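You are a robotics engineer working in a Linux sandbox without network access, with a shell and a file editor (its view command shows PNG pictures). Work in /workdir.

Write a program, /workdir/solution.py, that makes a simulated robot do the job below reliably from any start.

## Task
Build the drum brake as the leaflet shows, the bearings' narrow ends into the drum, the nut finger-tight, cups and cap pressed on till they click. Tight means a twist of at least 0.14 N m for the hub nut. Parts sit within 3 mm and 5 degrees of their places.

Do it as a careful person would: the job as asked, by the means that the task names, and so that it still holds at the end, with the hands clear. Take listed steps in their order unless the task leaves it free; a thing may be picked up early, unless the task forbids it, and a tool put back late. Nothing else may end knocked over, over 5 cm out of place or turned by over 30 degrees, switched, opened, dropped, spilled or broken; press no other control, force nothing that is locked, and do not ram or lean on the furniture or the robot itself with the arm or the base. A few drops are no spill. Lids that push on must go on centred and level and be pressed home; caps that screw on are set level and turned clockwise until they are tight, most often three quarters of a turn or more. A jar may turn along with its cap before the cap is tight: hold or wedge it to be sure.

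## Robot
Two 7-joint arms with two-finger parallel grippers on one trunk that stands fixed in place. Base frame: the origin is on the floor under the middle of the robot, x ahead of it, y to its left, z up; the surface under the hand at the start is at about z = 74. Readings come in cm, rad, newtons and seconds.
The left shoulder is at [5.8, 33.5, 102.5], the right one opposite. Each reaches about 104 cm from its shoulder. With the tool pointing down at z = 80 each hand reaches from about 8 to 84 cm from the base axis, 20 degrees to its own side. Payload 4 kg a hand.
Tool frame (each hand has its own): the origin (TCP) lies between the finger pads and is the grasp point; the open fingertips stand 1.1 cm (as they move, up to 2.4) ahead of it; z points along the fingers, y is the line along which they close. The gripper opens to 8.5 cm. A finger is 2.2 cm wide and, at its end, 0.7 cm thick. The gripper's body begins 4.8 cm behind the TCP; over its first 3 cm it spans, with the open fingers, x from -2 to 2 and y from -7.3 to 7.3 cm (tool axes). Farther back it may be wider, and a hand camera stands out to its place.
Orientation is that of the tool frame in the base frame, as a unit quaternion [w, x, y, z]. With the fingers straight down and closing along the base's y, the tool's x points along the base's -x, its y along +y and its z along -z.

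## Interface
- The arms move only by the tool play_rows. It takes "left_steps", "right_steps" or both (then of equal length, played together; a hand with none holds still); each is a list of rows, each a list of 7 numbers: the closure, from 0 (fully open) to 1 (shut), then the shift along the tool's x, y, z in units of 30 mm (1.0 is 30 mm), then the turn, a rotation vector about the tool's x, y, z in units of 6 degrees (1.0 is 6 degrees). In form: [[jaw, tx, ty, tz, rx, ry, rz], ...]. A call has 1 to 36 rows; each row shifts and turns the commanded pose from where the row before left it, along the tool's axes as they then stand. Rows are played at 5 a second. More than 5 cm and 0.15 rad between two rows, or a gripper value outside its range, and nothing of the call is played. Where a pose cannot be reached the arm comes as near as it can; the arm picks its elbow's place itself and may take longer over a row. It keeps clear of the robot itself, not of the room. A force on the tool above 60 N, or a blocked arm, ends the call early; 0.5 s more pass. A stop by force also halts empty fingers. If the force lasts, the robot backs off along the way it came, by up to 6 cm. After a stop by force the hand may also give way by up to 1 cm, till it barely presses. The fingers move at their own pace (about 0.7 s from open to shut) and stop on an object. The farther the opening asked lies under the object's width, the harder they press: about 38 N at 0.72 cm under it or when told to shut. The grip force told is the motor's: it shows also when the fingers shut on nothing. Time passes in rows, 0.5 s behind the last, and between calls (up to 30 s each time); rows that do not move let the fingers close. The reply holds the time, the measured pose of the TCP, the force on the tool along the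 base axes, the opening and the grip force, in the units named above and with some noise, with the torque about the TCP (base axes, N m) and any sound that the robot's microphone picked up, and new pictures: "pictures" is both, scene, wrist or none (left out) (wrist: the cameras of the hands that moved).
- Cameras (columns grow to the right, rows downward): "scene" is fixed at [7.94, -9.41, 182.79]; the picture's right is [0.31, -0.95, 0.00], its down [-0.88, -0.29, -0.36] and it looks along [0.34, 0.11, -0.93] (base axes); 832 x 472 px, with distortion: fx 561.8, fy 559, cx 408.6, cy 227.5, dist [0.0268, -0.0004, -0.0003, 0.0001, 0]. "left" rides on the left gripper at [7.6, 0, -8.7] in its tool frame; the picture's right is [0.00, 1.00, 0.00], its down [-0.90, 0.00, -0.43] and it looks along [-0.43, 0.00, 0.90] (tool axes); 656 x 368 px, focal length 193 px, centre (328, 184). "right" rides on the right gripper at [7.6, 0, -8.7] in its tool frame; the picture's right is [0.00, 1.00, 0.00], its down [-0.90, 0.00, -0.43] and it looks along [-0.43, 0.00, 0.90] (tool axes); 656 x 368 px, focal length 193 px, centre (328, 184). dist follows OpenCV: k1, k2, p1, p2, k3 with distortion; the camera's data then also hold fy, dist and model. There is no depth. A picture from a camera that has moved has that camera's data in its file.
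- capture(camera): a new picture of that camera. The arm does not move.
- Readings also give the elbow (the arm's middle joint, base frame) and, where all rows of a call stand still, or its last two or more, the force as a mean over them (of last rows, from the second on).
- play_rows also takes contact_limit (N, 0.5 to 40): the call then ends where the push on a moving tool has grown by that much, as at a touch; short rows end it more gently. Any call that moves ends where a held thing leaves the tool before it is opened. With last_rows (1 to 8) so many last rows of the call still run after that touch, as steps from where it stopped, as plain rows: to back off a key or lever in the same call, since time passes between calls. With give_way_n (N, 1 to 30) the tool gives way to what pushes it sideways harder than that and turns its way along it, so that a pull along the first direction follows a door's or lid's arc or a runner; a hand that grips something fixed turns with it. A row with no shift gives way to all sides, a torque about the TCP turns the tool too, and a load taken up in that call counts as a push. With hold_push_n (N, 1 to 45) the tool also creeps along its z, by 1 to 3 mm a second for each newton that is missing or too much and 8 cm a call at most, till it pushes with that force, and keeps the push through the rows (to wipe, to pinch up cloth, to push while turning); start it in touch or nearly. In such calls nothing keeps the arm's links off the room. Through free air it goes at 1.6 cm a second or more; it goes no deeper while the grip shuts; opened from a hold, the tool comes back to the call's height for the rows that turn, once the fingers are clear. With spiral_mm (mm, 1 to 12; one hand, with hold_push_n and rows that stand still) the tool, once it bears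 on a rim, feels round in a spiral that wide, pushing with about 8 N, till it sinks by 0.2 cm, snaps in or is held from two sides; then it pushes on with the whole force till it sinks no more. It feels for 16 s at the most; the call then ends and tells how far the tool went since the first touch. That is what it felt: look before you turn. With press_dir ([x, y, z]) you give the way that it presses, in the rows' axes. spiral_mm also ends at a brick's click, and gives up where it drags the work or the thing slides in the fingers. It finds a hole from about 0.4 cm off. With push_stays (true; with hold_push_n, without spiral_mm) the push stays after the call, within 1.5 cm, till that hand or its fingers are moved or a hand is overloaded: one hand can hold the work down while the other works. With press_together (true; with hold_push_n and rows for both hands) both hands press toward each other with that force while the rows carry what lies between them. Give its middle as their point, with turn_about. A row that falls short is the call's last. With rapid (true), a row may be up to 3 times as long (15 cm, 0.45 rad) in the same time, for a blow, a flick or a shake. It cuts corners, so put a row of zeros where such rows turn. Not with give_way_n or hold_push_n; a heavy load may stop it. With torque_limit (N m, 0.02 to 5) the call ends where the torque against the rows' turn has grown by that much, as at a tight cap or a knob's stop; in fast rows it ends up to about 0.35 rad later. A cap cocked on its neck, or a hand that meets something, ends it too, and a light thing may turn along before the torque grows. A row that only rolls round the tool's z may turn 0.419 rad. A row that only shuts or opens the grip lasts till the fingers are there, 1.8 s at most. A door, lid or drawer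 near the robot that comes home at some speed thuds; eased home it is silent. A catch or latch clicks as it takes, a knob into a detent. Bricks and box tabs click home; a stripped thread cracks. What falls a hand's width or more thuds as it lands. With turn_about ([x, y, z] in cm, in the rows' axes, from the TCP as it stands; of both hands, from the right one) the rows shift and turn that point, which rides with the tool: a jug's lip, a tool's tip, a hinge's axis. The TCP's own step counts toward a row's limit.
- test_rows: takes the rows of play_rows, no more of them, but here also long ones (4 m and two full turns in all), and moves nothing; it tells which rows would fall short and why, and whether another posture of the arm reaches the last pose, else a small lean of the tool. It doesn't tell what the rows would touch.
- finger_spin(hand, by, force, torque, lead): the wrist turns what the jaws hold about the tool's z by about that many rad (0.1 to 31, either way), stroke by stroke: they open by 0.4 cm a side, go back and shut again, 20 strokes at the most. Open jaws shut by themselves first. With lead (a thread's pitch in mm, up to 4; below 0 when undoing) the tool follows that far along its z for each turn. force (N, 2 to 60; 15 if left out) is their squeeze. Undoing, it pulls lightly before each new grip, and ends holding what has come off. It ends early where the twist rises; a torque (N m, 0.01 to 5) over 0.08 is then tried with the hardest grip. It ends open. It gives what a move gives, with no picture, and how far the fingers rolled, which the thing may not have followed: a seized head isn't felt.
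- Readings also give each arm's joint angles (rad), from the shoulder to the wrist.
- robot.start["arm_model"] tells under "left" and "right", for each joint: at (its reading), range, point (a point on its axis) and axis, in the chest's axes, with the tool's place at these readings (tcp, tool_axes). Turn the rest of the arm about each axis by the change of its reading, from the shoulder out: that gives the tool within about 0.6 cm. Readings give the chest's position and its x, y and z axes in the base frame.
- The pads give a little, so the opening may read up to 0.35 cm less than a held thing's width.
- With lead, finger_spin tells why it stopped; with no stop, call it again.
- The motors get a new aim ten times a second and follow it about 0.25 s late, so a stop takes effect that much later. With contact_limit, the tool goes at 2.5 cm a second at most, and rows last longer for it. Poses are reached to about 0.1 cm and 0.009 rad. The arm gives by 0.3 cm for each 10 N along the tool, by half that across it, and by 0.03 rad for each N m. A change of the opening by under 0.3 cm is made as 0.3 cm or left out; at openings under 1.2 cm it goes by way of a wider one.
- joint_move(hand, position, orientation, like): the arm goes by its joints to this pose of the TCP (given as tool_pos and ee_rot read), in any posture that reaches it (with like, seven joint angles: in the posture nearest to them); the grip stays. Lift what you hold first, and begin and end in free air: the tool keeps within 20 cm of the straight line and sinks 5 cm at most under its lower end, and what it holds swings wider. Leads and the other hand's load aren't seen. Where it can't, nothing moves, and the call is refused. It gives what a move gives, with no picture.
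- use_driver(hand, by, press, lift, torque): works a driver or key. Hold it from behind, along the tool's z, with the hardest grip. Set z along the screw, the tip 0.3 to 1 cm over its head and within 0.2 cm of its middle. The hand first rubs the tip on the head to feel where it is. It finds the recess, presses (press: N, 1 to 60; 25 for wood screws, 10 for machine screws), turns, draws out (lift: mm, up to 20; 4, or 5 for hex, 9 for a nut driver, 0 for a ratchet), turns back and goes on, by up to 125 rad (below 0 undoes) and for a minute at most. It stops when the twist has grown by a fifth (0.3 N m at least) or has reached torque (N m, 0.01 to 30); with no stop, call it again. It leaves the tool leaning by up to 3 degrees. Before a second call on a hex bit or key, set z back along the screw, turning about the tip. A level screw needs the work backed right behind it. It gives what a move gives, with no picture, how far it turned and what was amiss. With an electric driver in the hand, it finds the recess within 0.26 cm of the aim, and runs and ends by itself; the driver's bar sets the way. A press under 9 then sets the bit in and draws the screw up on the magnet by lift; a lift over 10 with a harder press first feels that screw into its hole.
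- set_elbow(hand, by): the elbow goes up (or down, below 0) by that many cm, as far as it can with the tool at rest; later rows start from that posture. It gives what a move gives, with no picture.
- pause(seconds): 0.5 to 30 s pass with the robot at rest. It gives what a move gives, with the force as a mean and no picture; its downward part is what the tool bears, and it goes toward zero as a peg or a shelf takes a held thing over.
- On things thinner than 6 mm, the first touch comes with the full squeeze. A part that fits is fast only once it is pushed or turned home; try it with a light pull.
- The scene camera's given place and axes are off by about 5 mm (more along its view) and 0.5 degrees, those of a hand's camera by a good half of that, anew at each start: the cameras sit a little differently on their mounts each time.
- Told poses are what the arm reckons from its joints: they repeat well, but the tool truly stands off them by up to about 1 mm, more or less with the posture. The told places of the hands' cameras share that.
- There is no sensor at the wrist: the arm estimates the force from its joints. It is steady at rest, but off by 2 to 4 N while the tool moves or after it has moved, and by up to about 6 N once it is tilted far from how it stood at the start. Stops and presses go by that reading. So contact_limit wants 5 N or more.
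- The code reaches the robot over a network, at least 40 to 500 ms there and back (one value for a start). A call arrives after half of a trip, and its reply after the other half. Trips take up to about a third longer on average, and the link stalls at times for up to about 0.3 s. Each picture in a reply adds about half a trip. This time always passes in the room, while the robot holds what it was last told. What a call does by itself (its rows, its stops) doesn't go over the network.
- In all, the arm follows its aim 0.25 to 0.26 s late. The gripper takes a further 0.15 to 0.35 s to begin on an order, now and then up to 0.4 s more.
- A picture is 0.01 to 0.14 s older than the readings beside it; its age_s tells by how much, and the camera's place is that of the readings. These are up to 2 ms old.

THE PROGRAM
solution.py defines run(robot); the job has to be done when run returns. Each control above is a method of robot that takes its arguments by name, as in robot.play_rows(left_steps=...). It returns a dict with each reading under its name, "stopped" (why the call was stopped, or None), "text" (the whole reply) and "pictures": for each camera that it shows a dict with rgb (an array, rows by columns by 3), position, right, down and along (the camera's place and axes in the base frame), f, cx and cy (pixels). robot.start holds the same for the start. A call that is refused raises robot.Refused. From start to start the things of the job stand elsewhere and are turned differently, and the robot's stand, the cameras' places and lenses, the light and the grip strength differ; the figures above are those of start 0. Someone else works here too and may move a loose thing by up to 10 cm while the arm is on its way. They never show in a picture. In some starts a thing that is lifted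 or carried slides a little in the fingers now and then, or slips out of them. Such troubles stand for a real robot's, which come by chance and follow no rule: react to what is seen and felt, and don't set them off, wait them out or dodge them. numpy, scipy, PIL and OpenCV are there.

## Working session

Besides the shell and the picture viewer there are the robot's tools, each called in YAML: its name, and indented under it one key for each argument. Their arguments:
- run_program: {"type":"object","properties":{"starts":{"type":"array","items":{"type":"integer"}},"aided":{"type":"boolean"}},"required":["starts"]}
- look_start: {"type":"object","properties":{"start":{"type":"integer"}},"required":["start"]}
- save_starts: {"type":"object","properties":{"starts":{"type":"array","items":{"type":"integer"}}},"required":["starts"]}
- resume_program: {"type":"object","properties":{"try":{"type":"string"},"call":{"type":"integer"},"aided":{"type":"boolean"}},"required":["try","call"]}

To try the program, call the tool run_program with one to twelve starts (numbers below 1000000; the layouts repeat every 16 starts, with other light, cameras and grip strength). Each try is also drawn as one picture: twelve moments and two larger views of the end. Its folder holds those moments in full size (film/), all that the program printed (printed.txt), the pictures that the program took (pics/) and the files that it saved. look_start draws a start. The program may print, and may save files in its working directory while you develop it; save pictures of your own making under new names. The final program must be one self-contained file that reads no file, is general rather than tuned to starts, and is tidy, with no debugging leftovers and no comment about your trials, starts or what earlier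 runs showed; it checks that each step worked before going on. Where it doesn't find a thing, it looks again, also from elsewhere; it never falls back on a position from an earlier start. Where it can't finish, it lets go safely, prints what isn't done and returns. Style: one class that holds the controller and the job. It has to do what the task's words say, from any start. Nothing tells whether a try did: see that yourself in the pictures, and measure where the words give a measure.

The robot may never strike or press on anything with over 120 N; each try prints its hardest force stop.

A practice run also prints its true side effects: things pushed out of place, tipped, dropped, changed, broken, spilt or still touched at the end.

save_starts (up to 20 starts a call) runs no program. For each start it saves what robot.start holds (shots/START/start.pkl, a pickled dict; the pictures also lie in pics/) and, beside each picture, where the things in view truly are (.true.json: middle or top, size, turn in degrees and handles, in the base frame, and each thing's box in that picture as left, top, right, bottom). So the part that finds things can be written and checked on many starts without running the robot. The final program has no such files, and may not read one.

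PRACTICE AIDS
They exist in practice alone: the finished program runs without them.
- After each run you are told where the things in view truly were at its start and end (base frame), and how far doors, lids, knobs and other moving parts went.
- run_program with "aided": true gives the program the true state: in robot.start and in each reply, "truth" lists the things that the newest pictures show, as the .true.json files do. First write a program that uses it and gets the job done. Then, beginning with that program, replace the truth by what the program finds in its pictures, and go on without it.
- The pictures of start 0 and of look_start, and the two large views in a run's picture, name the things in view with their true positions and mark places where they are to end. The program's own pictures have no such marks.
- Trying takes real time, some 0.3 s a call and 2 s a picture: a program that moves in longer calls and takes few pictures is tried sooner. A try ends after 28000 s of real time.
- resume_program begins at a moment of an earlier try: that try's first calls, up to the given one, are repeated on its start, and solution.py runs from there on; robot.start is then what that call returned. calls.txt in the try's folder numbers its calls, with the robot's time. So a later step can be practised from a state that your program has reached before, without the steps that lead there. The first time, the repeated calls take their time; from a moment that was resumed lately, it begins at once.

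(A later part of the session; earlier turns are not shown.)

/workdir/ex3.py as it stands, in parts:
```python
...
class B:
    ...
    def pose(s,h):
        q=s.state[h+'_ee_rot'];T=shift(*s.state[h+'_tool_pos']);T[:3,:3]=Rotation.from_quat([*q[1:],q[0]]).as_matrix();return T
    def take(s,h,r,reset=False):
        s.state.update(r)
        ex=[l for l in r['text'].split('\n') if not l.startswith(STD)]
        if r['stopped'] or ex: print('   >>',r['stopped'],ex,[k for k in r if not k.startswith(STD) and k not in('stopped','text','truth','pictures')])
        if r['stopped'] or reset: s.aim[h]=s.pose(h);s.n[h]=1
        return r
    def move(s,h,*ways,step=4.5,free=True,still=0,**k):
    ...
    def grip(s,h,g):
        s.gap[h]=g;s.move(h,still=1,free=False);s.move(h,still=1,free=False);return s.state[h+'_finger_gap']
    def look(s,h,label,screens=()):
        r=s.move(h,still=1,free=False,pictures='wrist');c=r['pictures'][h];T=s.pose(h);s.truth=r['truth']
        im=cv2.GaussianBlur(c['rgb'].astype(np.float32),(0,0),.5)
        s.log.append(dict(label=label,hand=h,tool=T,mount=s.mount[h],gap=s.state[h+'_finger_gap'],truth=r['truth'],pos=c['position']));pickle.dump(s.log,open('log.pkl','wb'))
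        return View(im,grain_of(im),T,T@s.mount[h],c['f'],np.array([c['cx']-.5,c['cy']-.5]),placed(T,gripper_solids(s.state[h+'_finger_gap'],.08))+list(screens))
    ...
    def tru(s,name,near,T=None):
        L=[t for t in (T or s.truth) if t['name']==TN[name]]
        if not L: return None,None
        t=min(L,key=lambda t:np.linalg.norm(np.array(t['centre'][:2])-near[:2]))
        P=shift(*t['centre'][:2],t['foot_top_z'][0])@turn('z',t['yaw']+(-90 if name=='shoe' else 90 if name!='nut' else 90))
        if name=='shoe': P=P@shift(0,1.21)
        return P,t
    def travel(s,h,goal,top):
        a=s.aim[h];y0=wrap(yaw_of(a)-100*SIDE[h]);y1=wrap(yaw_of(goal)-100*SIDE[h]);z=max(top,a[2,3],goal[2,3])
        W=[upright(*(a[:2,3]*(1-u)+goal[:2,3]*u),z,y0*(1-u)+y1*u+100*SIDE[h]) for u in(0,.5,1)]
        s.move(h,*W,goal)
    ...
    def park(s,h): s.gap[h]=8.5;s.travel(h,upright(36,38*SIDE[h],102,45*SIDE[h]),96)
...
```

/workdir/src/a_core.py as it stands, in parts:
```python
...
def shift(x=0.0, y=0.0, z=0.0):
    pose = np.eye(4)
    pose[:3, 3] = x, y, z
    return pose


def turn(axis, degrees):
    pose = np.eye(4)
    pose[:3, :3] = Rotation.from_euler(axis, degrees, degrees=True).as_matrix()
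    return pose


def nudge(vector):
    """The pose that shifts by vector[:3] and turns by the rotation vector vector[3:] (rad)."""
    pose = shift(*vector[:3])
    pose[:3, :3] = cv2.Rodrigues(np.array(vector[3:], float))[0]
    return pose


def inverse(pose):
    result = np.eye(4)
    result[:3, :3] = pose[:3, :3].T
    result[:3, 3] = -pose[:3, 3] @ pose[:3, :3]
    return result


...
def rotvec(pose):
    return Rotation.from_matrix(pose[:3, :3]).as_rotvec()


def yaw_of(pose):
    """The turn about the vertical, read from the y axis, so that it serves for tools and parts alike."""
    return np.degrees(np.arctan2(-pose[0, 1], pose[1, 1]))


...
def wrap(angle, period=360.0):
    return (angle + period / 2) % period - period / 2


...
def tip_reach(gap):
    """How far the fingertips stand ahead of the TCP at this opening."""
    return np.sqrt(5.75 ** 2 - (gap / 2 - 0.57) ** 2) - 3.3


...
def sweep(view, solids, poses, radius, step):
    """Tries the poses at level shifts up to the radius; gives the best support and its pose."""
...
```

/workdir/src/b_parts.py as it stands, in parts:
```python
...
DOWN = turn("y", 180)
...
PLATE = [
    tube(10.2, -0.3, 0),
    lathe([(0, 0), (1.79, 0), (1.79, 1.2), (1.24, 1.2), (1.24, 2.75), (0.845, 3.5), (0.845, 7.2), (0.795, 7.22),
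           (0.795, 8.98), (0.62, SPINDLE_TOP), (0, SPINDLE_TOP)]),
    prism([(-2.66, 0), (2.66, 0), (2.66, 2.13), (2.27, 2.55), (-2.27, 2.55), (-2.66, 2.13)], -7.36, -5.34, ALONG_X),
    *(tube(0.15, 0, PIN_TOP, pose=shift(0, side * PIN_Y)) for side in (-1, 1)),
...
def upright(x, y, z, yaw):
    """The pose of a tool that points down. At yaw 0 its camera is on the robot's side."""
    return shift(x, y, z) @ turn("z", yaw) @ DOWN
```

View /workdir/v/a.png

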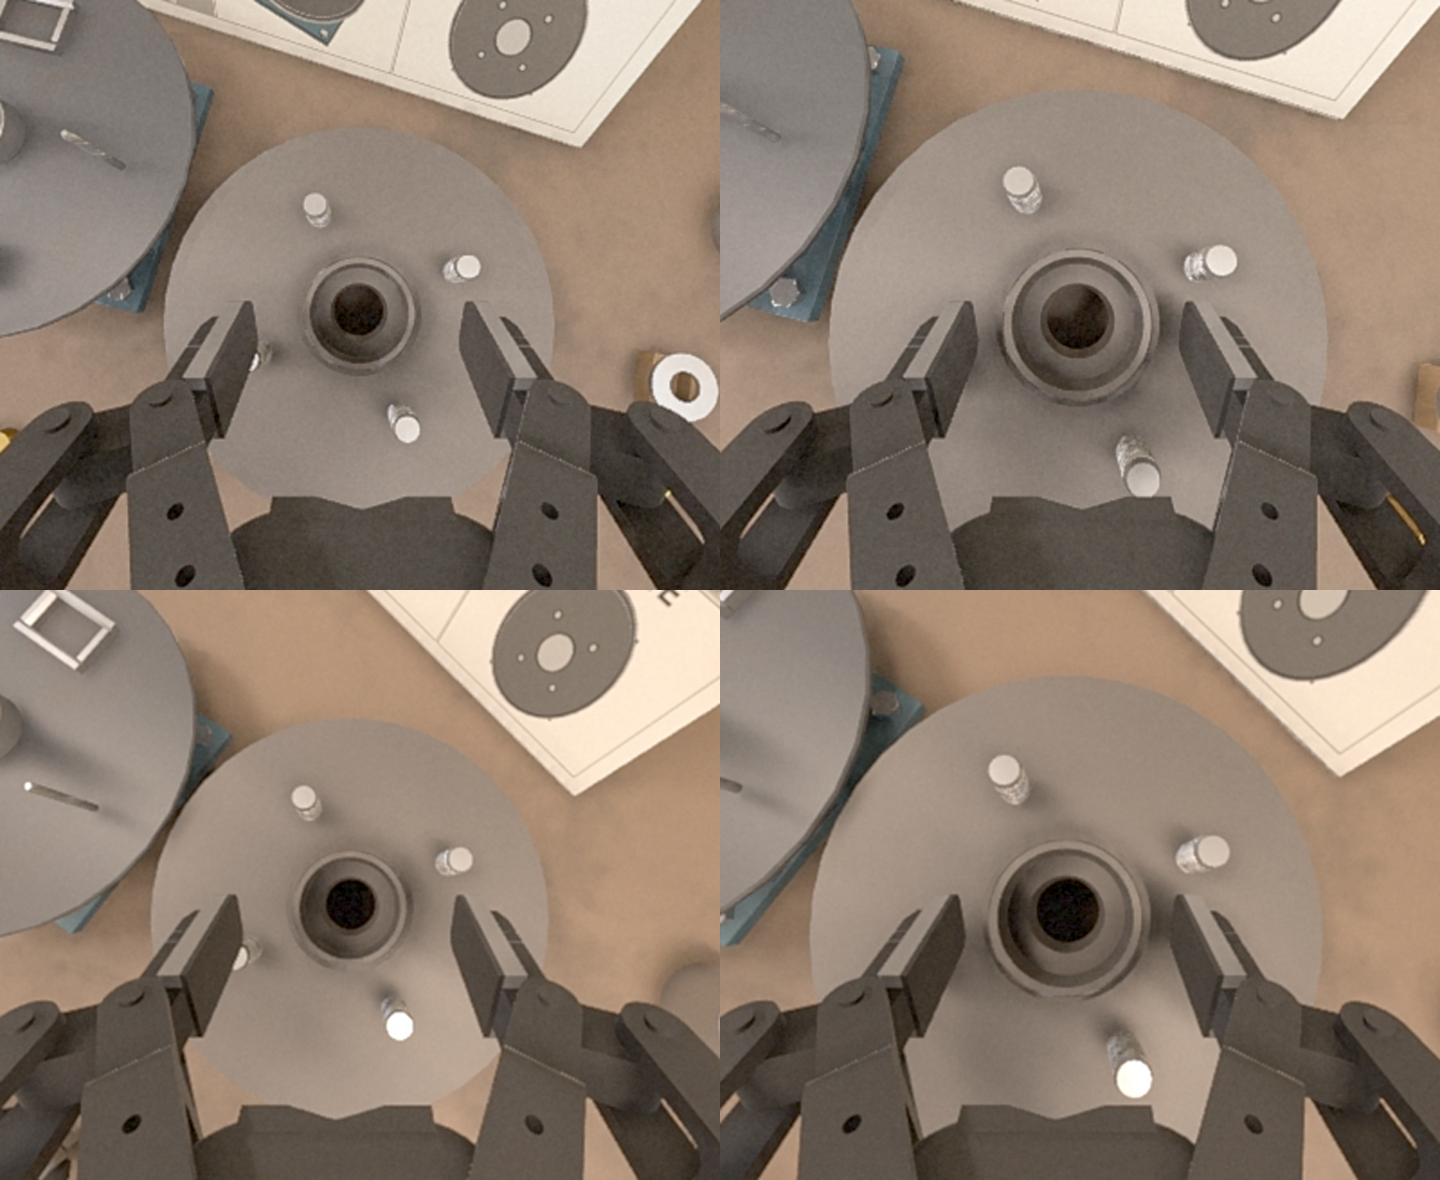

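```bash
cd /workdir && cat > ex5.py <<'EOF'
import builtins
def print(*a):
    with open('out.txt','a') as f: builtins.print(*a,file=f)
STD=STD+('stops so far',)
def run(robot):
    s=B(robot);R='right';s.park('left')
    P,t=s.tru('drum',np.zeros(3),s.truth0)
    def rep(n):
        s.look(R,'d');t=s.tru('drum',np.zeros(3))[1];print('  ',n,'slid',t['centre']-(s.pose(R)@inverse(g)@shift(z=3.33))[:3,3],t['tilt'],s.state['right_wrist_force'],s.state['right_finger_gap'],s.state['time_s'])
    s.gap[R]=6.8
    s.travel(R,upright(*P[:2,3],86,-180),0)
    for lean,az,z,fw in((0,0,5.15,0),(0,10,4.4,0),(0,22,4.4,0),(0,0,4.4,0),(20,0,4.78,0),(20,0,4.78,.4),(33,0,5.0,0),(33,0,5.0,.5),(33,10,5.0,.5),(33,0,5.0,.9)):
        s.look(R,'d');P,t=s.tru('drum',np.zeros(3));P=P@turn('z',-yaw_of(P)+wrap(yaw_of(P),90))
        g=shift(z=z)@turn('z',az)@shift(fw)@turn('z',180)@DOWN@turn('y',lean)@shift(z=-tip_reach(5.6))
        G=P@g
        s.move(R,shift(z=4)@G);s.move(R,(G,.5),contact_limit=10);print('DRUM',lean,az,z,fw,s.grip(R,0),s.state['right_grip_force'],s.state['right_wrist_force'])
        r=s.move(R,(shift(z=3)@G,.5),free=False);rep('lift')
        if s.state['right_finger_gap']>5:
            r=s.move(R,(shift(z=8)@G,2),(shift(z=2)@G,2),free=False);rep('again')
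        if s.state['right_finger_gap']>5: s.move(R,(shift(z=.2)@G,.4),free=False)
        s.grip(R,6.8);s.move(R,shift(z=4)@G)
    for ov in(.6,1.6):
        s.gap[R]=4;G=upright(54,3,88.2-.2-ov+tip_reach(1.6),-90);s.travel(R,shift(z=3)@G,96);s.move(R,(G,.5));print('SP',ov,s.grip(R,0),s.state['right_grip_force']);o=[]
        for i in range(1,13):
            r=s.move(R,(shift(z=.2*i)@G,.1),still=2,free=False);o.append((float(round(s.pose(R)[2,3]-G[2,3],2)),s.state['right_wrist_force'][2]))
            if r['stopped']: break
        print(o);s.grip(R,4)
EOF
cat src/a_core.py src/b_parts.py ex3.py ex5.py > solution.py
```

```text
(no output)
```

run_program:
  starts: [4]
  aided: true

```text
start 4: the program ran to its end; ended at 265 s after 156 calls; force stops 0; side effects: none; picture: runs/011_start4/film.png
truly, at the start (base frame, cm): wheel cylinder middle [37.1, -10.3, 75.8], turned -93.0 degrees; lined shoe middle [51.8, 18.6, 75.5], turned 102.0 degrees; hold-down spring middle [38.0, 2.5, 74.5], turned -75.0 degrees; lined shoe middle [59.5, 32.7, 75.5], turned 90.0 degrees; hold-down spring middle [41.0, 8.7, 74.5], turned -112.0 degrees; adjuster strut middle [34.0, 23.6, 74.8], turned -72.0 degrees; return spring middle [39.9, 26.2, 74.6], turned -98.0 degrees; large bearing middle [37.8, -20.2, 74.7], turned -104.0 degrees; hub drum middle [57.3, -16.7, 77.3], turned -77.0 degrees; small bearing middle [38.2, -27.7, 74.6], turned -117.0 degrees; thrust washer middle [45.8, -37.9, 75.3], turned -123.0 degrees; spring cup middle [39.1, -1.6, 74.4], turned -105.0 degrees; spring cup middle [33.0, -2.7, 74.4], turned -103.0 degrees; hub nut middle [45.7, -31.6, 74.6], turned -70.0 degrees; grease cap middle [64.2, -37.5, 75.9], turned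 -94.0 degrees; washer rest middle [45.8, -37.9, 74.6], turned -123.0 degrees
truly, at the end (base frame, cm): wheel cylinder middle [37.1, -10.3, 75.8], turned -93.0 degrees; lined shoe middle [51.8, 18.6, 75.5], turned 102.0 degrees; hold-down spring middle [38.0, 2.5, 74.5], turned -75.0 degrees; lined shoe middle [59.5, 32.7, 75.5], turned 90.0 degrees; hold-down spring middle [41.0, 8.7, 74.5], turned -112.0 degrees; adjuster strut middle [34.0, 23.6, 74.8], turned -72.0 degrees; return spring middle [39.9, 26.2, 74.6], turned -98.0 degrees; large bearing middle [37.8, -20.2, 74.7], turned -104.0 degrees; hub drum middle [56.1, -16.3, 79.8], turned -85.0 degrees; small bearing middle [38.2, -27.7, 74.6], turned -117.0 degrees; thrust washer middle [45.8, -37.9, 75.3], turned -123.0 degrees; spring cup middle [39.1, -1.6, 74.4], turned -105.0 degrees; spring cup middle [33.0, -2.7, 74.4], turned -103.0 degrees; hub nut middle [45.7, -31.6, 74.6], turned -70.0 degrees; grease cap middle [64.2, -37.5, 75.9], turned -94.0 degrees; leaflet middle [84.7, -5.9, 87.3], turned -103.0 degrees
```

```bash
cd /workdir; for d in runs/011_*; do echo $d; cut -c1-260 $d/out.txt | sed -E 's/; the commanded.*//; s/([0-9]\.[0-9]{2})[0-9]+/\1/g; s/  */ /g; s/, /,/g'; done
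```

```text
runs/011_start4
DRUM 0 0 5.15 0 5.61 30.5 [2.6,-2.1,1.1]
 >> stopped in row 7 (right hand): the held thing left the tool
 lift slid [-0.42 0.07 -2.71 ] 0 [0.4,-0.1,-0.6] 0.0 22.2
DRUM 0 10 4.4 0 5.52 30.8 [-0.4,-2.4,1.3]
 lift slid [-0.01 0.05 -0.61 ] 0 [0.7,-2.3,-26.0] 5.43 39.0
 >> stopped in row 6 (right hand): the held thing left the tool
 again slid [-1.20 -0.74 -3.01] 15 [-1.8,-1.1,11.6] 0.0 42.9
 off aim [-0.35 0.27 0.63 0.16 -0.78 0.26]
 >> stopped in row 4 (right hand): the force on the tool changed by as much as was asked
DRUM 0 22 4.4 0 5.48 31.6 [3.9,-3.9,0.0]
 lift slid [-0.29 0.39 -0.76 ] 15 [1.0,-5.0,7.7] 5.48 58.3
 >> stopped in row 4 (right hand): the held thing left the tool
 again slid [-0.24 0.02 -4.57 ] 15 [-0.6,-0.7,-1.7] 0.0 61.4
 >> stopped in row 4 (right hand): the force on the tool changed by as much as was asked
DRUM 0 0 4.4 0 5.52 30.0 [-1.0,-8.0,4.2]
 lift slid [-0.17 0.53 -0.78] 15 [-2.0,-9.1,8.6] 5.52 76.7
 >> stopped in row 4 (right hand): the held thing left the tool
 again slid [-0.25 -0.03 -5.13 ] 15 [0.3,0.5,-1.2] 0.0 79.8
 >> stopped in row 4 (right hand): the force on the tool changed by as much as was asked
DRUM 20 0 4.78 0 5.39 29.6 [-2.1,-7.1,4.2]
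 lift slid [-0.03 0.49 -0.89] 15 [-4.0,-8.3,10.0] 5.37 95.3
 >> stopped in row 3 (right hand): the held thing left the tool
 again slid [-0.01 0.04 -4.94 ] 15 [0.0,-0.5,-1.6] 0.0 98.2
 >> stopped in row 5 (right hand): the force on the tool changed by as much as was asked
DRUM 20 0 4.78 0.4 5.48 30.3 [-0.5,-8.6,4.9]
 lift slid [-0.14 0.47 -0.79] 15 [0.2,-6.9,4.9] 5.48 113.2
 >> stopped in row 3 (right hand): the held thing left the tool
 again slid [ 0.01 0.08 -4.96] 15 [-1.0,-0.3,-1.5] 0.0 116.3
 >> stopped in row 5 (right hand): the force on the tool changed by as much as was asked
DRUM 33 0 5.0 0 5.17 30.5 [-2.6,-9.0,5.9]
 lift slid [-0.01 0.58 -0.98] 15 [-5.3,-9.6,12.8] 5.17 131.2
 >> stopped in row 3 (right hand): the held thing left the tool
 again slid [-0.01 0.02 -4.91] 15 [-0.2,-0.5,-1.8] 0.0 134.1
 >> stopped in row 5 (right hand): the force on the tool changed by as much as was asked
DRUM 33 0 5.0 0.5 5.43 30.4 [-2.4,-8.9,4.1]
 lift slid [ 0.00 0.50 -0.82] 15 [-2.4,-8.2,8.3] 5.39 149.1
 >> stopped in row 3 (right hand): the held thing left the tool
 again slid [ 0.02 0.02 -4.63 ] 15 [-1.1,-0.8,-2.5] 0.0 152.1
 >> stopped in row 5 (right hand): the force on the tool changed by as much as was asked
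DRUM 33 10 5.0 0.5 5.37 30.3 [-0.1,-7.9,3.3]
 lift slid [-0.07 0.50 -0.76] 15 [-0.8,-8.7,6.6] 5.39 167.1
 >> stopped in row 4 (right hand): the held thing left the tool
 again slid [-0.27 0.18 -5.07] 15 [1.0,-0.5,-2.9] 0.0 170.1
 >> stopped in row 5 (right hand): the force on the tool changed by as much as was asked
DRUM 33 0 5.0 0.9 5.48 29.9 [-2.9,-8.0,5.3]
 lift slid [ 0.03 0.57 -0.87] 15 [-2.4,-9.8,6.5] 5.48 185.4
 >> stopped in row 3 (right hand): the held thing left the tool
 again slid [-0.08 -0.01 -5.11] 16 [0.6,-0.8,-1.8] 0.0 188.3
SP 0.6 1.52 31.1
[(-0.09,0.3),(-0.08,-2.6),(-0.08,-6.5),(-0.08,-8.9),(-0.07,-10.8),(-0.06,-15.2),(-0.06,-16.6),(-0.05,-20.8),(-0.05,-19.5),(-0.04,-19.9),(-0.04,-19.2),(-0.03,-19.5)]
 off aim [ 0.01 0.08 -0.26 -0.08 0.08 -0.16]
SP 1.6 1.52 31.0
[(-0.28,-4.9),(-0.28,-9.4),(-0.27,-11.8),(-0.27,-13.2),(-0.27,-16.3),(-0.26,-19.7),(-0.26,-22.5),(-0.25,-25.5),(-0.25,-24.7),(-0.24,-23.2),(-0.24,-26.5),(-0.23,-25.0)]
```

```bash
cd /workdir
cat > ex5.py <<'EOF'
import builtins
def print(*a):
    with open('out.txt','a') as f: builtins.print(*a,file=f)
STD=STD+('stops so far',)
def between(a,b,step):
    d=b[:3,3]-a[:3,3];rv=rotvec(inverse(a)@b);n=int(max(1,np.ceil(np.linalg.norm(d)/step),np.ceil(np.linalg.norm(rv)/.1)))
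    return [shift(*d*i/n)@a@nudge([0,0,0,*rv*i/n]) for i in range(1,n+1)]
def run(robot):
    s=B(robot);R='right';L='left';s.park('left')
    P,t=s.tru('drum',np.zeros(3),s.truth0)
    def find():
        s.look(R,'d');P,t=s.tru('drum',np.zeros(3));return P@turn('z',-yaw_of(P)+wrap(yaw_of(P)+20,90)-20)
    def rep(n):
        s.look(R,'d');t=s.tru('drum',np.zeros(3))[1];print('  ',n,'slid',t['centre']-(s.pose(R)@inverse(g)@shift(z=3.33))[:3,3],t['tilt'],s.state['right_wrist_force'],s.state['right_finger_gap'],s.state['time_s'])
    s.gap[R]=2.6
    s.travel(R,upright(*P[:2,3],88,-180),0);P=find()
    gs={R:turn('z',-45)@shift(5.2,0,4.45)@turn('z',180)@DOWN@shift(z=-tip_reach(1.2)),L:turn('z',135)@shift(5.0,0,5.0)@DOWN@turn('y',30)@shift(z=-tip_reach(1.2))}
    G=shift(z=.9)@P@gs[R];s.travel(R,shift(z=3)@G,0);P=find();G=shift(z=.9)@P@gs[R];s.move(R,shift(z=3)@G,(G,.5),contact_limit=10);print('STUD',s.grip(R,0),s.state['right_grip_force']);o=[]
    for i in range(1,11):
        r=s.move(R,(shift(z=-.2*i)@G,.1),still=2,free=False);o.append((float(round(s.pose(R)[2,3]-G[2,3],2)),s.state['right_wrist_force'][2]))
        if r['stopped'] or o[-1][0]<-.6: break
    print('  push',o);s.move(R,s.pose(R),free=False);s.grip(R,2.6);s.move(R,shift(z=3)@G)
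    s.gap[L]=2.6;P=find();G=P@gs[L];s.travel(L,upright(*G[:2,3]+(-12,22),98,yaw_of(G)),0);s.move(L,shift(-4,6,15)@G,shift(z=12)@G,shift(z=3)@G)
    for h in(R,L): s.move(h,shift(z=3)@P@gs[h],(P@gs[h],.5),contact_limit=10);s.look(h,'d')
    for h in(R,L): print('GRIP',s.grip(h,0))
    def both(a,*ways):
        Q=[a]
        for w,st in ways: Q+=between(Q[-1],w,st)
        rows={h+'_steps':[[1.0,*map(float,d[:3,3]/3),*map(float,np.degrees(rotvec(d))/6)] for d in(inverse(p@gs[h])@q@gs[h] for p,q in zip(Q,Q[1:]))] for h in gs}
        r=robot.play_rows(**rows,pictures='wrist');s.take(R,r);s.truth=r['truth'];t=s.tru('drum',np.zeros(3))[1]
        for h in gs: s.aim[h]=Q[-1]@gs[h] if not r['stopped'] else s.pose(h)
        print('  both',Q[-1][:3,3],'drum err',t['centre']-(Q[-1]@shift(z=3.33))[:3,3],t['tilt'],*[f"| {s.pose(h)[:3,3]-s.aim[h][:3,3]} {r[h+'_wrist_force']} {r[h+'_finger_gap']}" for h in gs],r['time_s']);return Q[-1],r['stopped']
    a,st=P,None;T=shift(54,3,79)
    away=shift(*(P[:2,3]-T[:2,3])*.04)@P
    for w in((shift(z=1.5)@away,.4),(shift(z=4)@away,.5),(shift(z=16)@away,1.5),(shift(z=11)@T,1.5),(shift(z=4)@T,.7),(shift(z=11)@T,1),(shift(z=16)@away,1.5),(shift(z=2)@away,1.5),(shift(z=.1)@away,.3)):
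        if not st: a,st=both(a,w)
    for h in(R,L): s.grip(h,2.6)
    for h in(R,L): s.move(h,shift(z=14)@s.aim[h])
    s.move(L,upright(*G[:2,3]+(-12,22),98,yaw_of(G)));s.park(L)
    if st: return
    s.gap[R]=6.8;s.travel(R,upright(*P[:2,3],88,-180),0)
    for lean,az,z,fw in((14,0,4.68,0),(14,22,4.68,.3),(25,0,4.87,0),(25,12,4.87,.5),(33,0,5.0,.7)):
        P=find();P=P@turn('z',-yaw_of(P)+wrap(yaw_of(P),90))
        g=shift(z=z)@turn('z',az)@shift(fw)@turn('z',180)@DOWN@turn('y',lean)@shift(z=-tip_reach(5.6))
        G=P@g
        s.move(R,shift(z=4)@G);s.move(R,(G,.5),contact_limit=10);print('DRUM',lean,az,z,fw,s.grip(R,0),s.state['right_grip_force'],s.state['right_wrist_force'])
        r=s.move(R,(shift(z=3)@G,.5),free=False);rep('lift')
        if s.state['right_finger_gap']>5: s.move(R,(shift(z=.2)@G,.4),free=False)
        s.grip(R,6.8);s.move(R,shift(z=4)@G)
EOF
cat src/a_core.py src/b_parts.py ex3.py ex5.py > solution.py
```

```text
(no output)
```

run_program:
  starts: [0,1,3,4]
  aided: true

```text
start 0: the program ran to its end; ended at 164 s after 100 calls; force stops 0; side effects: none; picture: runs/012_start0/film.png
truly, at the start (base frame, cm): wheel cylinder middle [39.5, -9.4, 75.8], turned -76.0 degrees; lined shoe middle [54.0, 18.6, 75.5], turned 86.0 degrees; hold-down spring middle [39.8, 8.1, 74.5], turned -81.0 degrees; lined shoe middle [51.7, 31.3, 75.5], turned 73.0 degrees; hold-down spring middle [34.3, 6.8, 74.5], turned -65.0 degrees; adjuster strut middle [32.0, 27.8, 74.8], turned -109.0 degrees; return spring middle [39.4, 19.0, 74.6], turned -86.0 degrees; large bearing middle [33.4, -22.0, 74.7], turned -86.0 degrees; hub drum middle [55.9, -21.2, 77.3], turned -87.0 degrees; small bearing middle [40.6,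 -24.5, 74.6], turned -88.0 degrees; thrust washer middle [41.4, -38.0, 75.3], turned -117.0 degrees; spring cup middle [43.0, -2.0, 74.4], turned -60.0 degrees; spring cup middle [39.9, -15.6, 74.4], turned -88.0 degrees; hub nut middle [34.8, -32.0, 74.6], turned -75.0 degrees; grease cap middle [52.3, -41.2, 75.9], turned -101.0 degrees; washer rest middle [41.4, -38.0, 74.6], turned -117.0 degrees
truly, at the end (base frame, cm): wheel cylinder middle [39.5, -9.4, 75.8], turned -76.0 degrees; lined shoe middle [54.0, 18.6, 75.5], turned 86.0 degrees; hold-down spring middle [39.8, 8.1, 74.5], turned -81.0 degrees; lined shoe middle [51.7, 31.3, 75.5], turned 73.0 degrees; hold-down spring middle [34.3, 6.8, 74.5], turned -65.0 degrees; adjuster strut middle [32.0, 27.8, 74.8], turned -109.0 degrees; return spring middle [39.4, 19.0, 74.6], turned -86.0 degrees; large bearing middle [33.4, -22.0, 74.7], turned -86.0 degrees; hub drum middle [54.8, -22.8, 77.3], turned -84.0 degrees; small bearing middle [40.6, -24.5, 74.6], turned -88.0 degrees; thrust washer middle [41.4, -38.0, 75.3], turned -117.0 degrees; spring cup middle [43.0, -2.0, 74.4], turned -60.0 degrees; spring cup middle [39.9, -15.6, 74.4], turned -88.0 degrees; hub nut middle [34.8, -32.0, 74.6], turned -75.0 degrees; grease cap middle [52.3, -41.2, 75.9], turned -101.0 degrees; washer rest middle [41.4, -38.0, 74.6], turned -117.0 degrees

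start 1: the program ran to its end; ended at 186 s after 99 calls; force stops 0; side effects: none; picture: runs/012_start1/film.png
truly, at the start (base frame, cm): wheel cylinder middle [30.6, -11.4, 75.8], turned -92.0 degrees; lined shoe middle [50.7, 18.7, 75.5], turned 121.0 degrees; hold-down spring middle [40.1, 17.2, 74.5], turned -85.0 degrees; lined shoe middle [67.6, 31.9, 75.5], turned 78.0 degrees; hold-down spring middle [42.6, 7.7, 74.5], turned -122.0 degrees; adjuster strut middle [33.5, 20.4, 74.8], turned -83.0 degrees; return spring middle [47.3, 35.6, 74.6], turned -90.0 degrees; large bearing middle [33.8, -21.2, 74.7], turned -98.0 degrees; hub drum middle [49.9, -17.3, 77.3], turned -98.0 degrees; small bearing middle [35.1, -29.4, 74.6], turned -86.0 degrees; thrust washer middle [50.2, -36.0, 75.3], turned -89.0 degrees; spring cup middle [39.0, 7.0, 74.4], turned -86.0 degrees; spring cup middle [37.3, 0.9, 74.4], turned -123.0 degrees; hub nut middle [45.0, -35.0, 74.6], turned -125.0 degrees; grease cap middle [60.7, -40.5, 75.9], turned -61.0 degrees; washer rest middle [50.2, -36.0, 74.6], turned -89.0 degrees
truly, at the end (base frame, cm): wheel cylinder middle [30.6, -11.4, 75.8], turned -92.0 degrees; lined shoe middle [50.7, 18.7, 75.5], turned 121.0 degrees; hold-down spring middle [40.1, 17.2, 74.5], turned -85.0 degrees; lined shoe middle [67.6, 31.9, 75.5], turned 78.0 degrees; hold-down spring middle [42.6, 7.7, 74.5], turned -122.0 degrees; adjuster strut middle [33.5, 20.4, 74.8], turned -83.0 degrees; return spring middle [47.3, 35.6, 74.6], turned -90.0 degrees; large bearing middle [33.8, -21.2, 74.7], turned -98.0 degrees; hub drum middle [49.1, -18.7, 77.3], turned -96.0 degrees; small bearing middle [35.1, -29.4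, 74.6], turned -86.0 degrees; thrust washer middle [50.2, -36.0, 75.3], turned -89.0 degrees; spring cup middle [39.0, 7.0, 74.4], turned -86.0 degrees; spring cup middle [37.3, 0.9, 74.4], turned -123.0 degrees; hub nut middle [45.0, -35.0, 74.6], turned -125.0 degrees; grease cap middle [60.7, -40.5, 75.9], turned -61.0 degrees; washer rest middle [50.2, -36.0, 74.6], turned -89.0 degrees

start 3: the program ran to its end; ended at 170 s after 101 calls; force stops 0; side effects: none; picture: runs/012_start3/film.png
truly, at the start (base frame, cm): wheel cylinder middle [41.4, -19.8, 75.8], turned -58.0 degrees; lined shoe middle [64.8, 21.0, 75.5], turned 83.0 degrees; hold-down spring middle [36.1, 2.7, 74.5], turned -81.0 degrees; lined shoe middle [52.6, 33.4, 75.5], turned 106.0 degrees; hold-down spring middle [31.9, -5.6, 74.5], turned -88.0 degrees; adjuster strut middle [35.0, 24.7, 74.8], turned -84.0 degrees; return spring middle [39.6, 16.0, 74.6], turned -97.0 degrees; large bearing middle [41.3, -28.5, 74.7], turned -103.0 degrees; hub drum middle [62.2, -20.5, 77.3], turned -85.0 degrees; small bearing middle [34.2, -26.5, 74.6], turned -90.0 degrees; thrust washer middle [50.7, -35.0, 75.3], turned -66.0 degrees; spring cup middle [39.3, -13.6, 74.4], turned -93.0 degrees; spring cup middle [43.9, -7.3, 74.4], turned -66.0 degrees; hub nut middle [37.2, -34.5, 74.6], turned -117.0 degrees; grease cap middle [67.8, -37.4, 75.9], turned -83.0 degrees; washer rest middle [50.7, -35.0, 74.6], turned -66.0 degrees
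truly, at the end (base frame, cm): wheel cylinder middle [41.4, -19.8, 75.8], turned -58.0 degrees; lined shoe middle [64.8, 21.0, 75.5], turned 83.0 degrees; hold-down spring middle [36.1, 2.7, 74.5], turned -81.0 degrees; lined shoe middle [52.6, 33.4, 75.5], turned 106.0 degrees; hold-down spring middle [31.9, -5.6, 74.5], turned -88.0 degrees; large bearing middle [41.3, -28.5, 74.7], turned -103.0 degrees; hub drum middle [61.2, -22.0, 77.3], turned -82.0 degrees; small bearing middle [34.2, -26.5, 74.6], turned -90.0 degrees; thrust washer middle [50.7, -35.0, 75.3], turned -66.0 degrees; spring cup middle [39.3, -13.6, 74.4], turned -93.0 degrees; spring cup middle [43.9, -7.3, 74.4], turned -66.0 degrees; hub nut middle [37.2, -34.5, 74.6], turned -117.0 degrees; grease cap middle [67.8, -37.4, 75.9], turned -83.0 degrees; washer rest middle [50.7, -35.0, 74.6], turned -66.0 degrees; leaflet middle [86.2, 4.5, 87.3], turned -88.0 degrees

start 4: the program ran to its end; ended at 205 s after 100 calls; force stops 0; side effects: none; picture: runs/012_start4/film.png
truly, at the start (base frame, cm): wheel cylinder middle [37.1, -10.3, 75.8], turned -93.0 degrees; lined shoe middle [51.8, 18.6, 75.5], turned 102.0 degrees; hold-down spring middle [38.0, 2.5, 74.5], turned -75.0 degrees; lined shoe middle [59.5, 32.7, 75.5], turned 90.0 degrees; hold-down spring middle [41.0, 8.7, 74.5], turned -112.0 degrees; adjuster strut middle [34.0, 23.6, 74.8], turned -72.0 degrees; return spring middle [39.9, 26.2, 74.6], turned -98.0 degrees; large bearing middle [37.8, -20.2, 74.7], turned -104.0 degrees; hub drum middle [57.3, -16.7, 77.3], turned -77.0 degrees; small bearing middle [38.2, -27.7, 74.6], turned -117.0 degrees; thrust washer middle [45.8, -37.9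, 75.3], turned -123.0 degrees; spring cup middle [39.1, -1.6, 74.4], turned -105.0 degrees; spring cup middle [33.0, -2.7, 74.4], turned -103.0 degrees; hub nut middle [45.7, -31.6, 74.6], turned -70.0 degrees; grease cap middle [64.2, -37.5, 75.9], turned -94.0 degrees; washer rest middle [45.8, -37.9, 74.6], turned -123.0 degrees
truly, at the end (base frame, cm): wheel cylinder middle [37.1, -10.3, 75.8], turned -93.0 degrees; lined shoe middle [51.8, 18.6, 75.5], turned 102.0 degrees; hold-down spring middle [38.0, 2.5, 74.5], turned -75.0 degrees; lined shoe middle [59.5, 32.7, 75.5], turned 90.0 degrees; hold-down spring middle [41.0, 8.7, 74.5], turned -112.0 degrees; adjuster strut middle [34.0, 23.6, 74.8], turned -72.0 degrees; return spring middle [39.9, 26.2, 74.6], turned -98.0 degrees; large bearing middle [37.8, -20.2, 74.7], turned -104.0 degrees; hub drum middle [56.0, -17.3, 77.3], turned -73.0 degrees; small bearing middle [38.2, -27.7, 74.6], turned -117.0 degrees; thrust washer middle [45.8, -37.9, 75.3], turned -123.0 degrees; spring cup middle [39.1, -1.6, 74.4], turned -105.0 degrees; spring cup middle [33.0, -2.7, 74.4], turned -103.0 degrees; hub nut middle [45.7, -31.6, 74.6], turned -70.0 degrees; grease cap middle [64.2, -37.5, 75.9], turned -94.0 degrees; washer rest middle [45.8, -37.9, 74.6], turned -123.0 degrees
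```

```bash
cd /workdir; for d in runs/012_*; do echo $d; cut -c1-260 $d/out.txt | sed -E 's/; the commanded.*//; s/([0-9]\.[0-9]{2})[0-9]+/\1/g; s/  */ /g; s/, /,/g'; done
```

```text
runs/012_start0
STUD 1.12 37.9
 push [(0.0,1.3),(0.0,4.8),(0.0,8.6),(0.0,11.9),(0.0,15.0),(-0.06,17.5),(-0.28,18.2),(-0.45,18.7),(-0.67,19.9)]
GRIP 1.12
GRIP 1.12
 both [ 55.97 -22.16 75.5 ] drum err [ 0.02 -0.03 -0.13 ] 1 | [ 0.05 -0.06 -0.07 ] [-1.3,-2.3,-12.0] 1.12 | [ 0.04 0.10 -0.16] [2.5,-1.1,-11.5] 1.12 54.8
 both [ 55.97 -22.16 78. ] drum err [-0.07 -0.03 -0.13 ] 1 | [ 0.06 -0.01 -0.03 ] [0.8,-2.8,-12.4] 1.12 | [-0.09 0.04 -0.16] [0.6,-0.4,-10.7] 1.12 56.6
 both [ 55.97 -22.16 90. ] drum err [ 0.02 -0.03 -0.23 ] 4 | [0.11 0.02 0.03 ] [-0.6,0.3,-12.5] 1.12 | [ 0.03 0.03 -0.07] [1.1,-3.5,-13.0] 1.12 59.6
 both [54. 3. 90.] drum err [ 0.1 -0.1 -0.53] 5 | [ 0.08 -0.01 -0.09 ] [-0.8,0.2,-12.5] 1.12 | [-0.01 -0.02 0.18] [0.2,-1.4,-11.1] 1.12 63.8
 both [54. 3. 83.] drum err [ 0.1 -0.1 -0.63] 6 | [ 0.00 -0.08 -0.12 ] [0.6,0.9,-14.5] 1.12 | [ 0.02 0.03 -0.02] [-0.5,-3.0,-10.9] 1.12 67.2
 both [54. 3. 90.] drum err [ 0.1 -0.1 -0.63] 6 | [ 0.08 -0.01 -0.08 ] [-0.7,0.6,-13.2] 1.12 | [0.04 0.06 0.00] [1.9,-2.6,-11.4] 1.12 70.1
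 both [ 55.97 -22.16 90. ] drum err [ 0.02 -0.03 -1.03 ] 4 | [ 0.03 -0.09 0.05 ] [-1.0,-0.2,-11.5] 1.12 | [ 0.05 0.07 -0.20] [2.6,-2.7,-10.8] 1.12 74.4
 both [ 55.97 -22.16 76. ] drum err [ 0.02 -0.03 -1.03 ] 4 | [ 0.02 -0.06 0.03 ] [-1.2,0.4,-12.3] 1.12 | [ 0. 0.08 -0.18] [2.3,-2.5,-9.3] 1.12 77.1
 both [ 55.97 -22.16 74.1 ] drum err [ 0.02 -0.03 -0.13 ] 0 | [ 0.14 -0.20 1.05 ] [-0.8,-2.6,2.6] 1.12 | [ 0.12 -0.01 1.15] [-3.0,0.3,6.4] 1.12 79.2
DRUM 14 0 4.68 0 5.61 37.9 [-1.1,2.6,0.1]
 >> stopped in row 7 (right hand): the held thing left the tool
 lift slid [-0.25 -0.19 -2.92] 0 [0.6,-0.8,-1.2] 0.0 108.2
DRUM 14 22 4.68 0.3 5.52 37.6 [-0.3,3.3,-0.3]
 >> stopped in row 7 (right hand): the held thing left the tool
 lift slid [-0.13 -0.09 -3.03] 0 [0.6,0.6,-0.3] 0.0 121.6
DRUM 25 0 4.87 0 5.61 38.0 [0.3,-0.6,-0.6]
 >> stopped in row 7 (right hand): the held thing left the tool
 lift slid [-0.49 -0.09 -2.97] 0 [0.6,-0.5,0.0] 0.0 134.8
DRUM 25 12 4.87 0.5 5.43 37.1 [0.5,-0.5,-0.7]
 >> stopped in row 6 (right hand): the held thing left the tool
 lift slid [-0.24 -0.05 -3.05] 0 [0.8,0.2,-1.9] 0.0 147.8
DRUM 33 0 5.0 0.7 5.61 38.3 [1.9,-1.2,-1.0]
 >> stopped in row 6 (right hand): the held thing left the tool
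 lift slid [-0.31 -0.19 -3.15] 0 [1.8,-0.3,-1.4] 0.0 160.8
runs/012_start1
STUD 1.12 31.0
 push [(0.01,7.3),(0.0,11.3),(0.0,15.4),(0.0,18.7),(0.0,22.4),(-0.17,22.3),(-0.37,22.0),(-0.63,22.1)]
GRIP 1.12
GRIP 1.12
 both [ 49.73 -18.11 75.5 ] drum err [-0.03 0.01 -0.13 ] 1 | [ 0.01 0.03 -0.07 ] [-1.9,-2.0,-11.8] 1.12 | [ 0.03 0.08 -0.29] [0.5,1.2,-12.7] 1.12 61.1
 both [ 49.73 -18.11 78. ] drum err [ 0.06 0.01 -0.03 ] 1 | [0.04 0.05 0.03 ] [-2.4,0.4,-10.8] 1.12 | [ 0.06 0.10 -0.14] [0.8,0.2,-13.4] 1.12 64.1
 both [ 49.73 -18.11 90. ] drum err [ 0.06 0.01 -0.03 ] 1 | [0.09 0.05 0.04 ] [-1.9,-1.8,-9.3] 1.12 | [ 0.07 0.09 -0.14] [1.5,0.4,-13.0] 1.12 67.0
 both [54. 3. 90.] drum err [ 0. 0.1 -0.03] 0 | [ 0.05 0.11 -0.06 ] [0.6,-1.5,-11.1] 1.12 | [ 0.03 0.10 -0.04] [-0.2,0.4,-13.5] 1.12 71.2
 both [54. 3. 83.] drum err [ 0. 0. -0.13] 1 | [ 0.07 0.06 -0.13 ] [1.9,-1.3,-11.6] 1.12 | [0.04 0.04 0.00] [-1.0,0.3,-11.4] 1.12 74.4
 both [54. 3. 90.] drum err [ 0.1 0. -0.03] 1 | [ 0.10 0.03 -0.11 ] [-0.5,-1.2,-11.0] 1.12 | [ 0.09 0.03 -0.01] [1.2,0.5,-13.6] 1.12 77.1
 both [ 49.73 -18.11 90. ] drum err [ 0.06 0.01 -0.13 ] 0 | [ 0.06 0.05 -0.06 ] [0.9,-1.6,-12.0] 1.12 | [ 0.04 0.04 -0.10] [-0.1,-0.6,-12.4] 1.12 81.3
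 both [ 49.73 -18.11 76. ] drum err [ 0.06 0.01 -0.13 ] 0 | [ 0.10 0.05 -0.04 ] [-0.7,-1.1,-11.9] 1.12 | [ 0.08 0.04 -0.04] [-0.3,1.3,-10.5] 1.12 84.5
 both [ 49.73 -18.11 74.1 ] drum err [ 0.06 0.01 -0.03 ] 0 | [0.06 0.02 0.02 ] [-1.0,0.1,-11.8] 1.12 | [ 0.02 0.04 -0.01] [1.3,-0.3,-11.4] 1.12 87.0
DRUM 14 0 4.68 0 5.59 30.3 [-0.8,1.3,1.9]
 >> stopped in row 7 (right hand): the held thing left the tool
 lift slid [-0.16 -0.03 -2.91] 0 [-0.8,-2.0,0.6] 0.0 118.5
DRUM 14 22 4.68 0.3 5.52 30.7 [-1.9,1.3,1.7]
 >> stopped in row 6 (right hand): the held thing left the tool
 lift slid [-0.13 -0.25 -3.03] 0 [-4.4,1.6,0.3] 0.0 134.5
DRUM 25 0 4.87 0 5.59 30.7 [-2.5,-0.8,2.1]
 >> stopped in row 6 (right hand): the held thing left the tool
 lift slid [-0.20 -0.16 -3.05 ] 0 [-1.0,0.4,1.5] 0.0 150.2
DRUM 25 12 4.87 0.5 5.47 30.7 [-1.5,0.8,1.0]
 >> stopped in row 6 (right hand): the held thing left the tool
 lift slid [-0.18 -0.25 -3.11] 0 [-1.1,0.3,2.9] 0.0 165.9
DRUM 33 0 5.0 0.7 5.59 30.3 [-2.2,0.1,3.0]
 >> stopped in row 7 (right hand): the held thing left the tool
 lift slid [-0.09 -0.18 -2.98] 0 [-3.0,-1.0,2.8] 0.0 182.0
runs/012_start3
STUD 1.12 36.0
 push [(-0.03,5.1),(-0.03,8.0),(-0.03,11.1),(-0.03,14.1),(-0.03,17.0),(-0.03,19.9),(-0.21,20.8),(-0.38,20.8),(-0.55,21.0),(-0.8,21.0)]
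 off aim [-0.02 0.00 0.25 0.07 0.21 0.13]
GRIP 1.12
GRIP 1.12
 both [ 62.52 -21.44 75.5 ] drum err [-0.02 0.04 -0.13 ] 0 | [-0.00 -0.00 0.05 ] [-0.5,-0.1,-12.1] 1.12 | [ 0.03 0.08 -0.11] [0.5,-1.8,-15.1] 1.12 59.3
 both [ 62.52 -21.44 78. ] drum err [ 0.07 -0.06 -0.03 ] 0 | [ 0.06 -0.01 0.07 ] [0.0,-1.6,-12.2] 1.12 | [ 0.05 0.04 -0.06] [-1.7,-3.4,-14.5] 1.12 61.0
 both [ 62.52 -21.44 90. ] drum err [ 0.07 -0.06 -0.03 ] 0 | [ 0.04 -0.06 0.16 ] [-0.3,-1.3,-12.3] 1.12 | [ 0.05 0.01 -0.09] [-0.9,-2.3,-14.6] 1.12 63.4
 both [54. 3. 90.] drum err [ 0. 0. -0.03] 2 | [ 0.06 -0.02 0.21 ] [1.5,-0.2,-11.4] 1.12 | [0.05 0.00 0.17] [-2.5,-1.2,-13.6] 1.12 68.0
 both [54. 3. 83.] drum err [ 0. 0. -0.03] 3 | [ 0.06 -0.02 0.16 ] [3.0,-2.7,-12.1] 1.12 | [0.09 0.02 0.19] [-3.6,0.0,-14.3] 1.12 70.8
 both [54. 3. 90.] drum err [ 0. 0. -0.13] 2 | [ 0.04 -0.04 0.14 ] [1.1,-2.2,-13.0] 1.12 | [0.09 0.01 0.00] [-3.6,-0.8,-14.8] 1.12 73.8
 both [ 62.52 -21.44 90. ] drum err [ 0.07 0.04 -0.43 ] 0 | [0.02 0.04 0.09 ] [-0.4,-1.3,-11.8] 1.12 | [ 0.02 0.06 -0.36] [-2.3,-0.6,-13.3] 1.12 78.2
 both [ 62.52 -21.44 76. ] drum err [-0.02 0.04 -0.43 ] 1 | [-0.04 0.03 0.08 ] [0.9,-2.8,-11.0] 1.12 | [-0.03 0.04 -0.28] [-1.2,-0.3,-12.7] 1.12 80.9
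 both [ 62.52 -21.44 74.1 ] drum err [-0.02 0.04 -0.13 ] 0 | [-0.03 0.02 0.44 ] [-1.7,-0.5,-7.4] 1.12 | [ 0.00 0.05 -0.02] [-3.0,-1.9,-8.7] 1.12 83.2
DRUM 14 0 4.68 0 5.6 36.1 [0.0,-1.7,1.1]
 >> stopped in row 7 (right hand): the held thing left the tool
 lift slid [-0.2 0.02 -3.15] 0 [0.4,-1.8,0.1] 0.0 111.4
DRUM 14 22 4.68 0.3 5.52 35.4 [-0.1,-0.8,0.9]
 >> stopped in row 6 (right hand): the held thing left the tool
 lift slid [-0.36 -0.18 -3.12 ] 0 [-0.1,-1.1,0.5] 0.0 125.0
DRUM 25 0 4.87 0 5.6 36.1 [-2.1,1.7,0.4]
 >> stopped in row 6 (right hand): the held thing left the tool
 lift slid [-0.28 -0.26 -3.03 ] 0 [0.2,-0.7,0.3] 0.0 139.0
DRUM 25 12 4.87 0.5 5.44 35.4 [-1.7,1.7,1.0]
 >> stopped in row 6 (right hand): the held thing left the tool
 lift slid [-0.23 -0.04 -3.05] 0 [-0.1,-1.0,0.2] 0.0 152.7
DRUM 33 0 5.0 0.7 5.6 35.8 [0.0,0.9,1.4]
 >> stopped in row 6 (right hand): the held thing left the tool
 lift slid [-0.31 -0.07 -3.12] 0 [-0.4,-0.3,0.0] 0.0 166.5
runs/012_start4
STUD 1.12 30.8
 push [(0.02,4.5),(0.02,7.5),(0.02,10.6),(0.02,13.8),(0.02,16.8),(-0.05,19.3),(-0.27,18.7),(-0.5,18.6),(-0.62,18.8)]
GRIP 1.12
GRIP 1.12
 both [ 57.43 -17.48 75.5 ] drum err [ 0.16 -0.01 -0.33 ] 3 | [-0.02 -0.04 -0.1 ] [-2.3,0.3,-13.6] 1.12 | [ 0.11 0.06 -0.54] [0.2,1.5,-11.8] 1.12 66.9
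 both [ 57.43 -17.48 78. ] drum err [ 0.06 -0.01 -0.23 ] 2 | [ 0.00 -0.01 -0.07 ] [-3.5,1.2,-14.2] 1.12 | [ 0.04 -0.00 -0.27] [1.8,-1.6,-12.9] 1.12 69.4
 both [ 57.43 -17.48 90. ] drum err [ 0.06 -0.01 -0.23 ] 2 | [ 0.00 -0.00 -0.04 ] [-2.7,0.1,-14.1] 1.12 | [ 0.04 0.01 -0.25] [1.8,0.4,-12.9] 1.12 72.4
 both [54. 3. 90.] drum err [ 0.1 0. -0.13] 0 | [ 0.08 0.06 -0.09 ] [-1.6,1.7,-14.1] 1.12 | [ 0.01 0.00 -0.02] [-1.0,-0.7,-11.9] 1.12 76.7
 both [54. 3. 83.] drum err [ 0.1 0.1 -0.13] 1 | [ 0.08 0.07 -0.04 ] [-1.5,1.0,-12.7] 1.12 | [ 0.06 0.05 -0.08] [-0.8,-0.9,-12.7] 1.12 80.1
 both [54. 3. 90.] drum err [ 0.1 0. -0.13] 0 | [ 0.08 0.03 -0.02 ] [-1.7,0.5,-14.1] 1.12 | [ 0.03 -0.00 0.00] [0.9,-1.8,-11.7] 1.12 82.9
 both [ 57.43 -17.48 90. ] drum err [-0.03 0.08 -0.33 ] 1 | [ 0.06 -0.05 0.02 ] [1.6,-0.9,-14.3] 1.12 | [-0.00 0.01 -0.03] [-2.5,1.6,-12.6] 1.12 88.0
 both [ 57.43 -17.48 76. ] drum err [-0.03 0.08 -0.33 ] 2 | [-0.01 -0.03 0.03 ] [1.0,-0.6,-13.2] 1.12 | [-0.04 0.02 0.06] [-3.8,1.2,-11.1] 1.12 91.4
 both [ 57.43 -17.48 74.1 ] drum err [-0.03 0.18 -0.13 ] 0 | [-0.04 0.06 0.46 ] [-2.2,-0.6,-4.9] 1.12 | [-0.09 0.16 0.13] [-4.9,3.6,-8.9] 1.12 94.2
DRUM 14 0 4.68 0 5.61 31.1 [0.0,-2.3,0.0]
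 >> stopped in row 7 (right hand): the held thing left the tool
 lift slid [-0.32 0.04 -3.06] 0 [0.5,-0.3,-1.1] 0.0 130.6
DRUM 14 22 4.68 0.3 5.52 30.4 [0.3,-2.8,2.3]
 >> stopped in row 7 (right hand): the held thing left the tool
 lift slid [-0.19 0.07 -3.07 ] 0 [0.3,0.1,-0.7] 0.0 148.2
DRUM 25 0 4.87 0 5.61 30.7 [0.7,-3.3,-0.5]
 >> stopped in row 7 (right hand): the held thing left the tool
 lift slid [-0.37 0.09 -2.99] 0 [-0.2,-0.1,-0.6] 0.0 165.6
DRUM 25 12 4.87 0.5 5.43 30.5 [1.8,-3.5,-1.6]
 >> stopped in row 7 (right hand): the held thing left the tool
 lift slid [-0.21 -0.00 -3.15] 0 [0.0,0.0,-1.3] 0.0 183.2
DRUM 33 0 5.0 0.7 5.61 30.9 [1.2,0.0,0.3]
 >> stopped in row 7 (right hand): the held thing left the tool
 lift slid [-0.34 -0.07 -3.00] 0 [-0.2,-0.8,-1.6] 0.0 200.5
```

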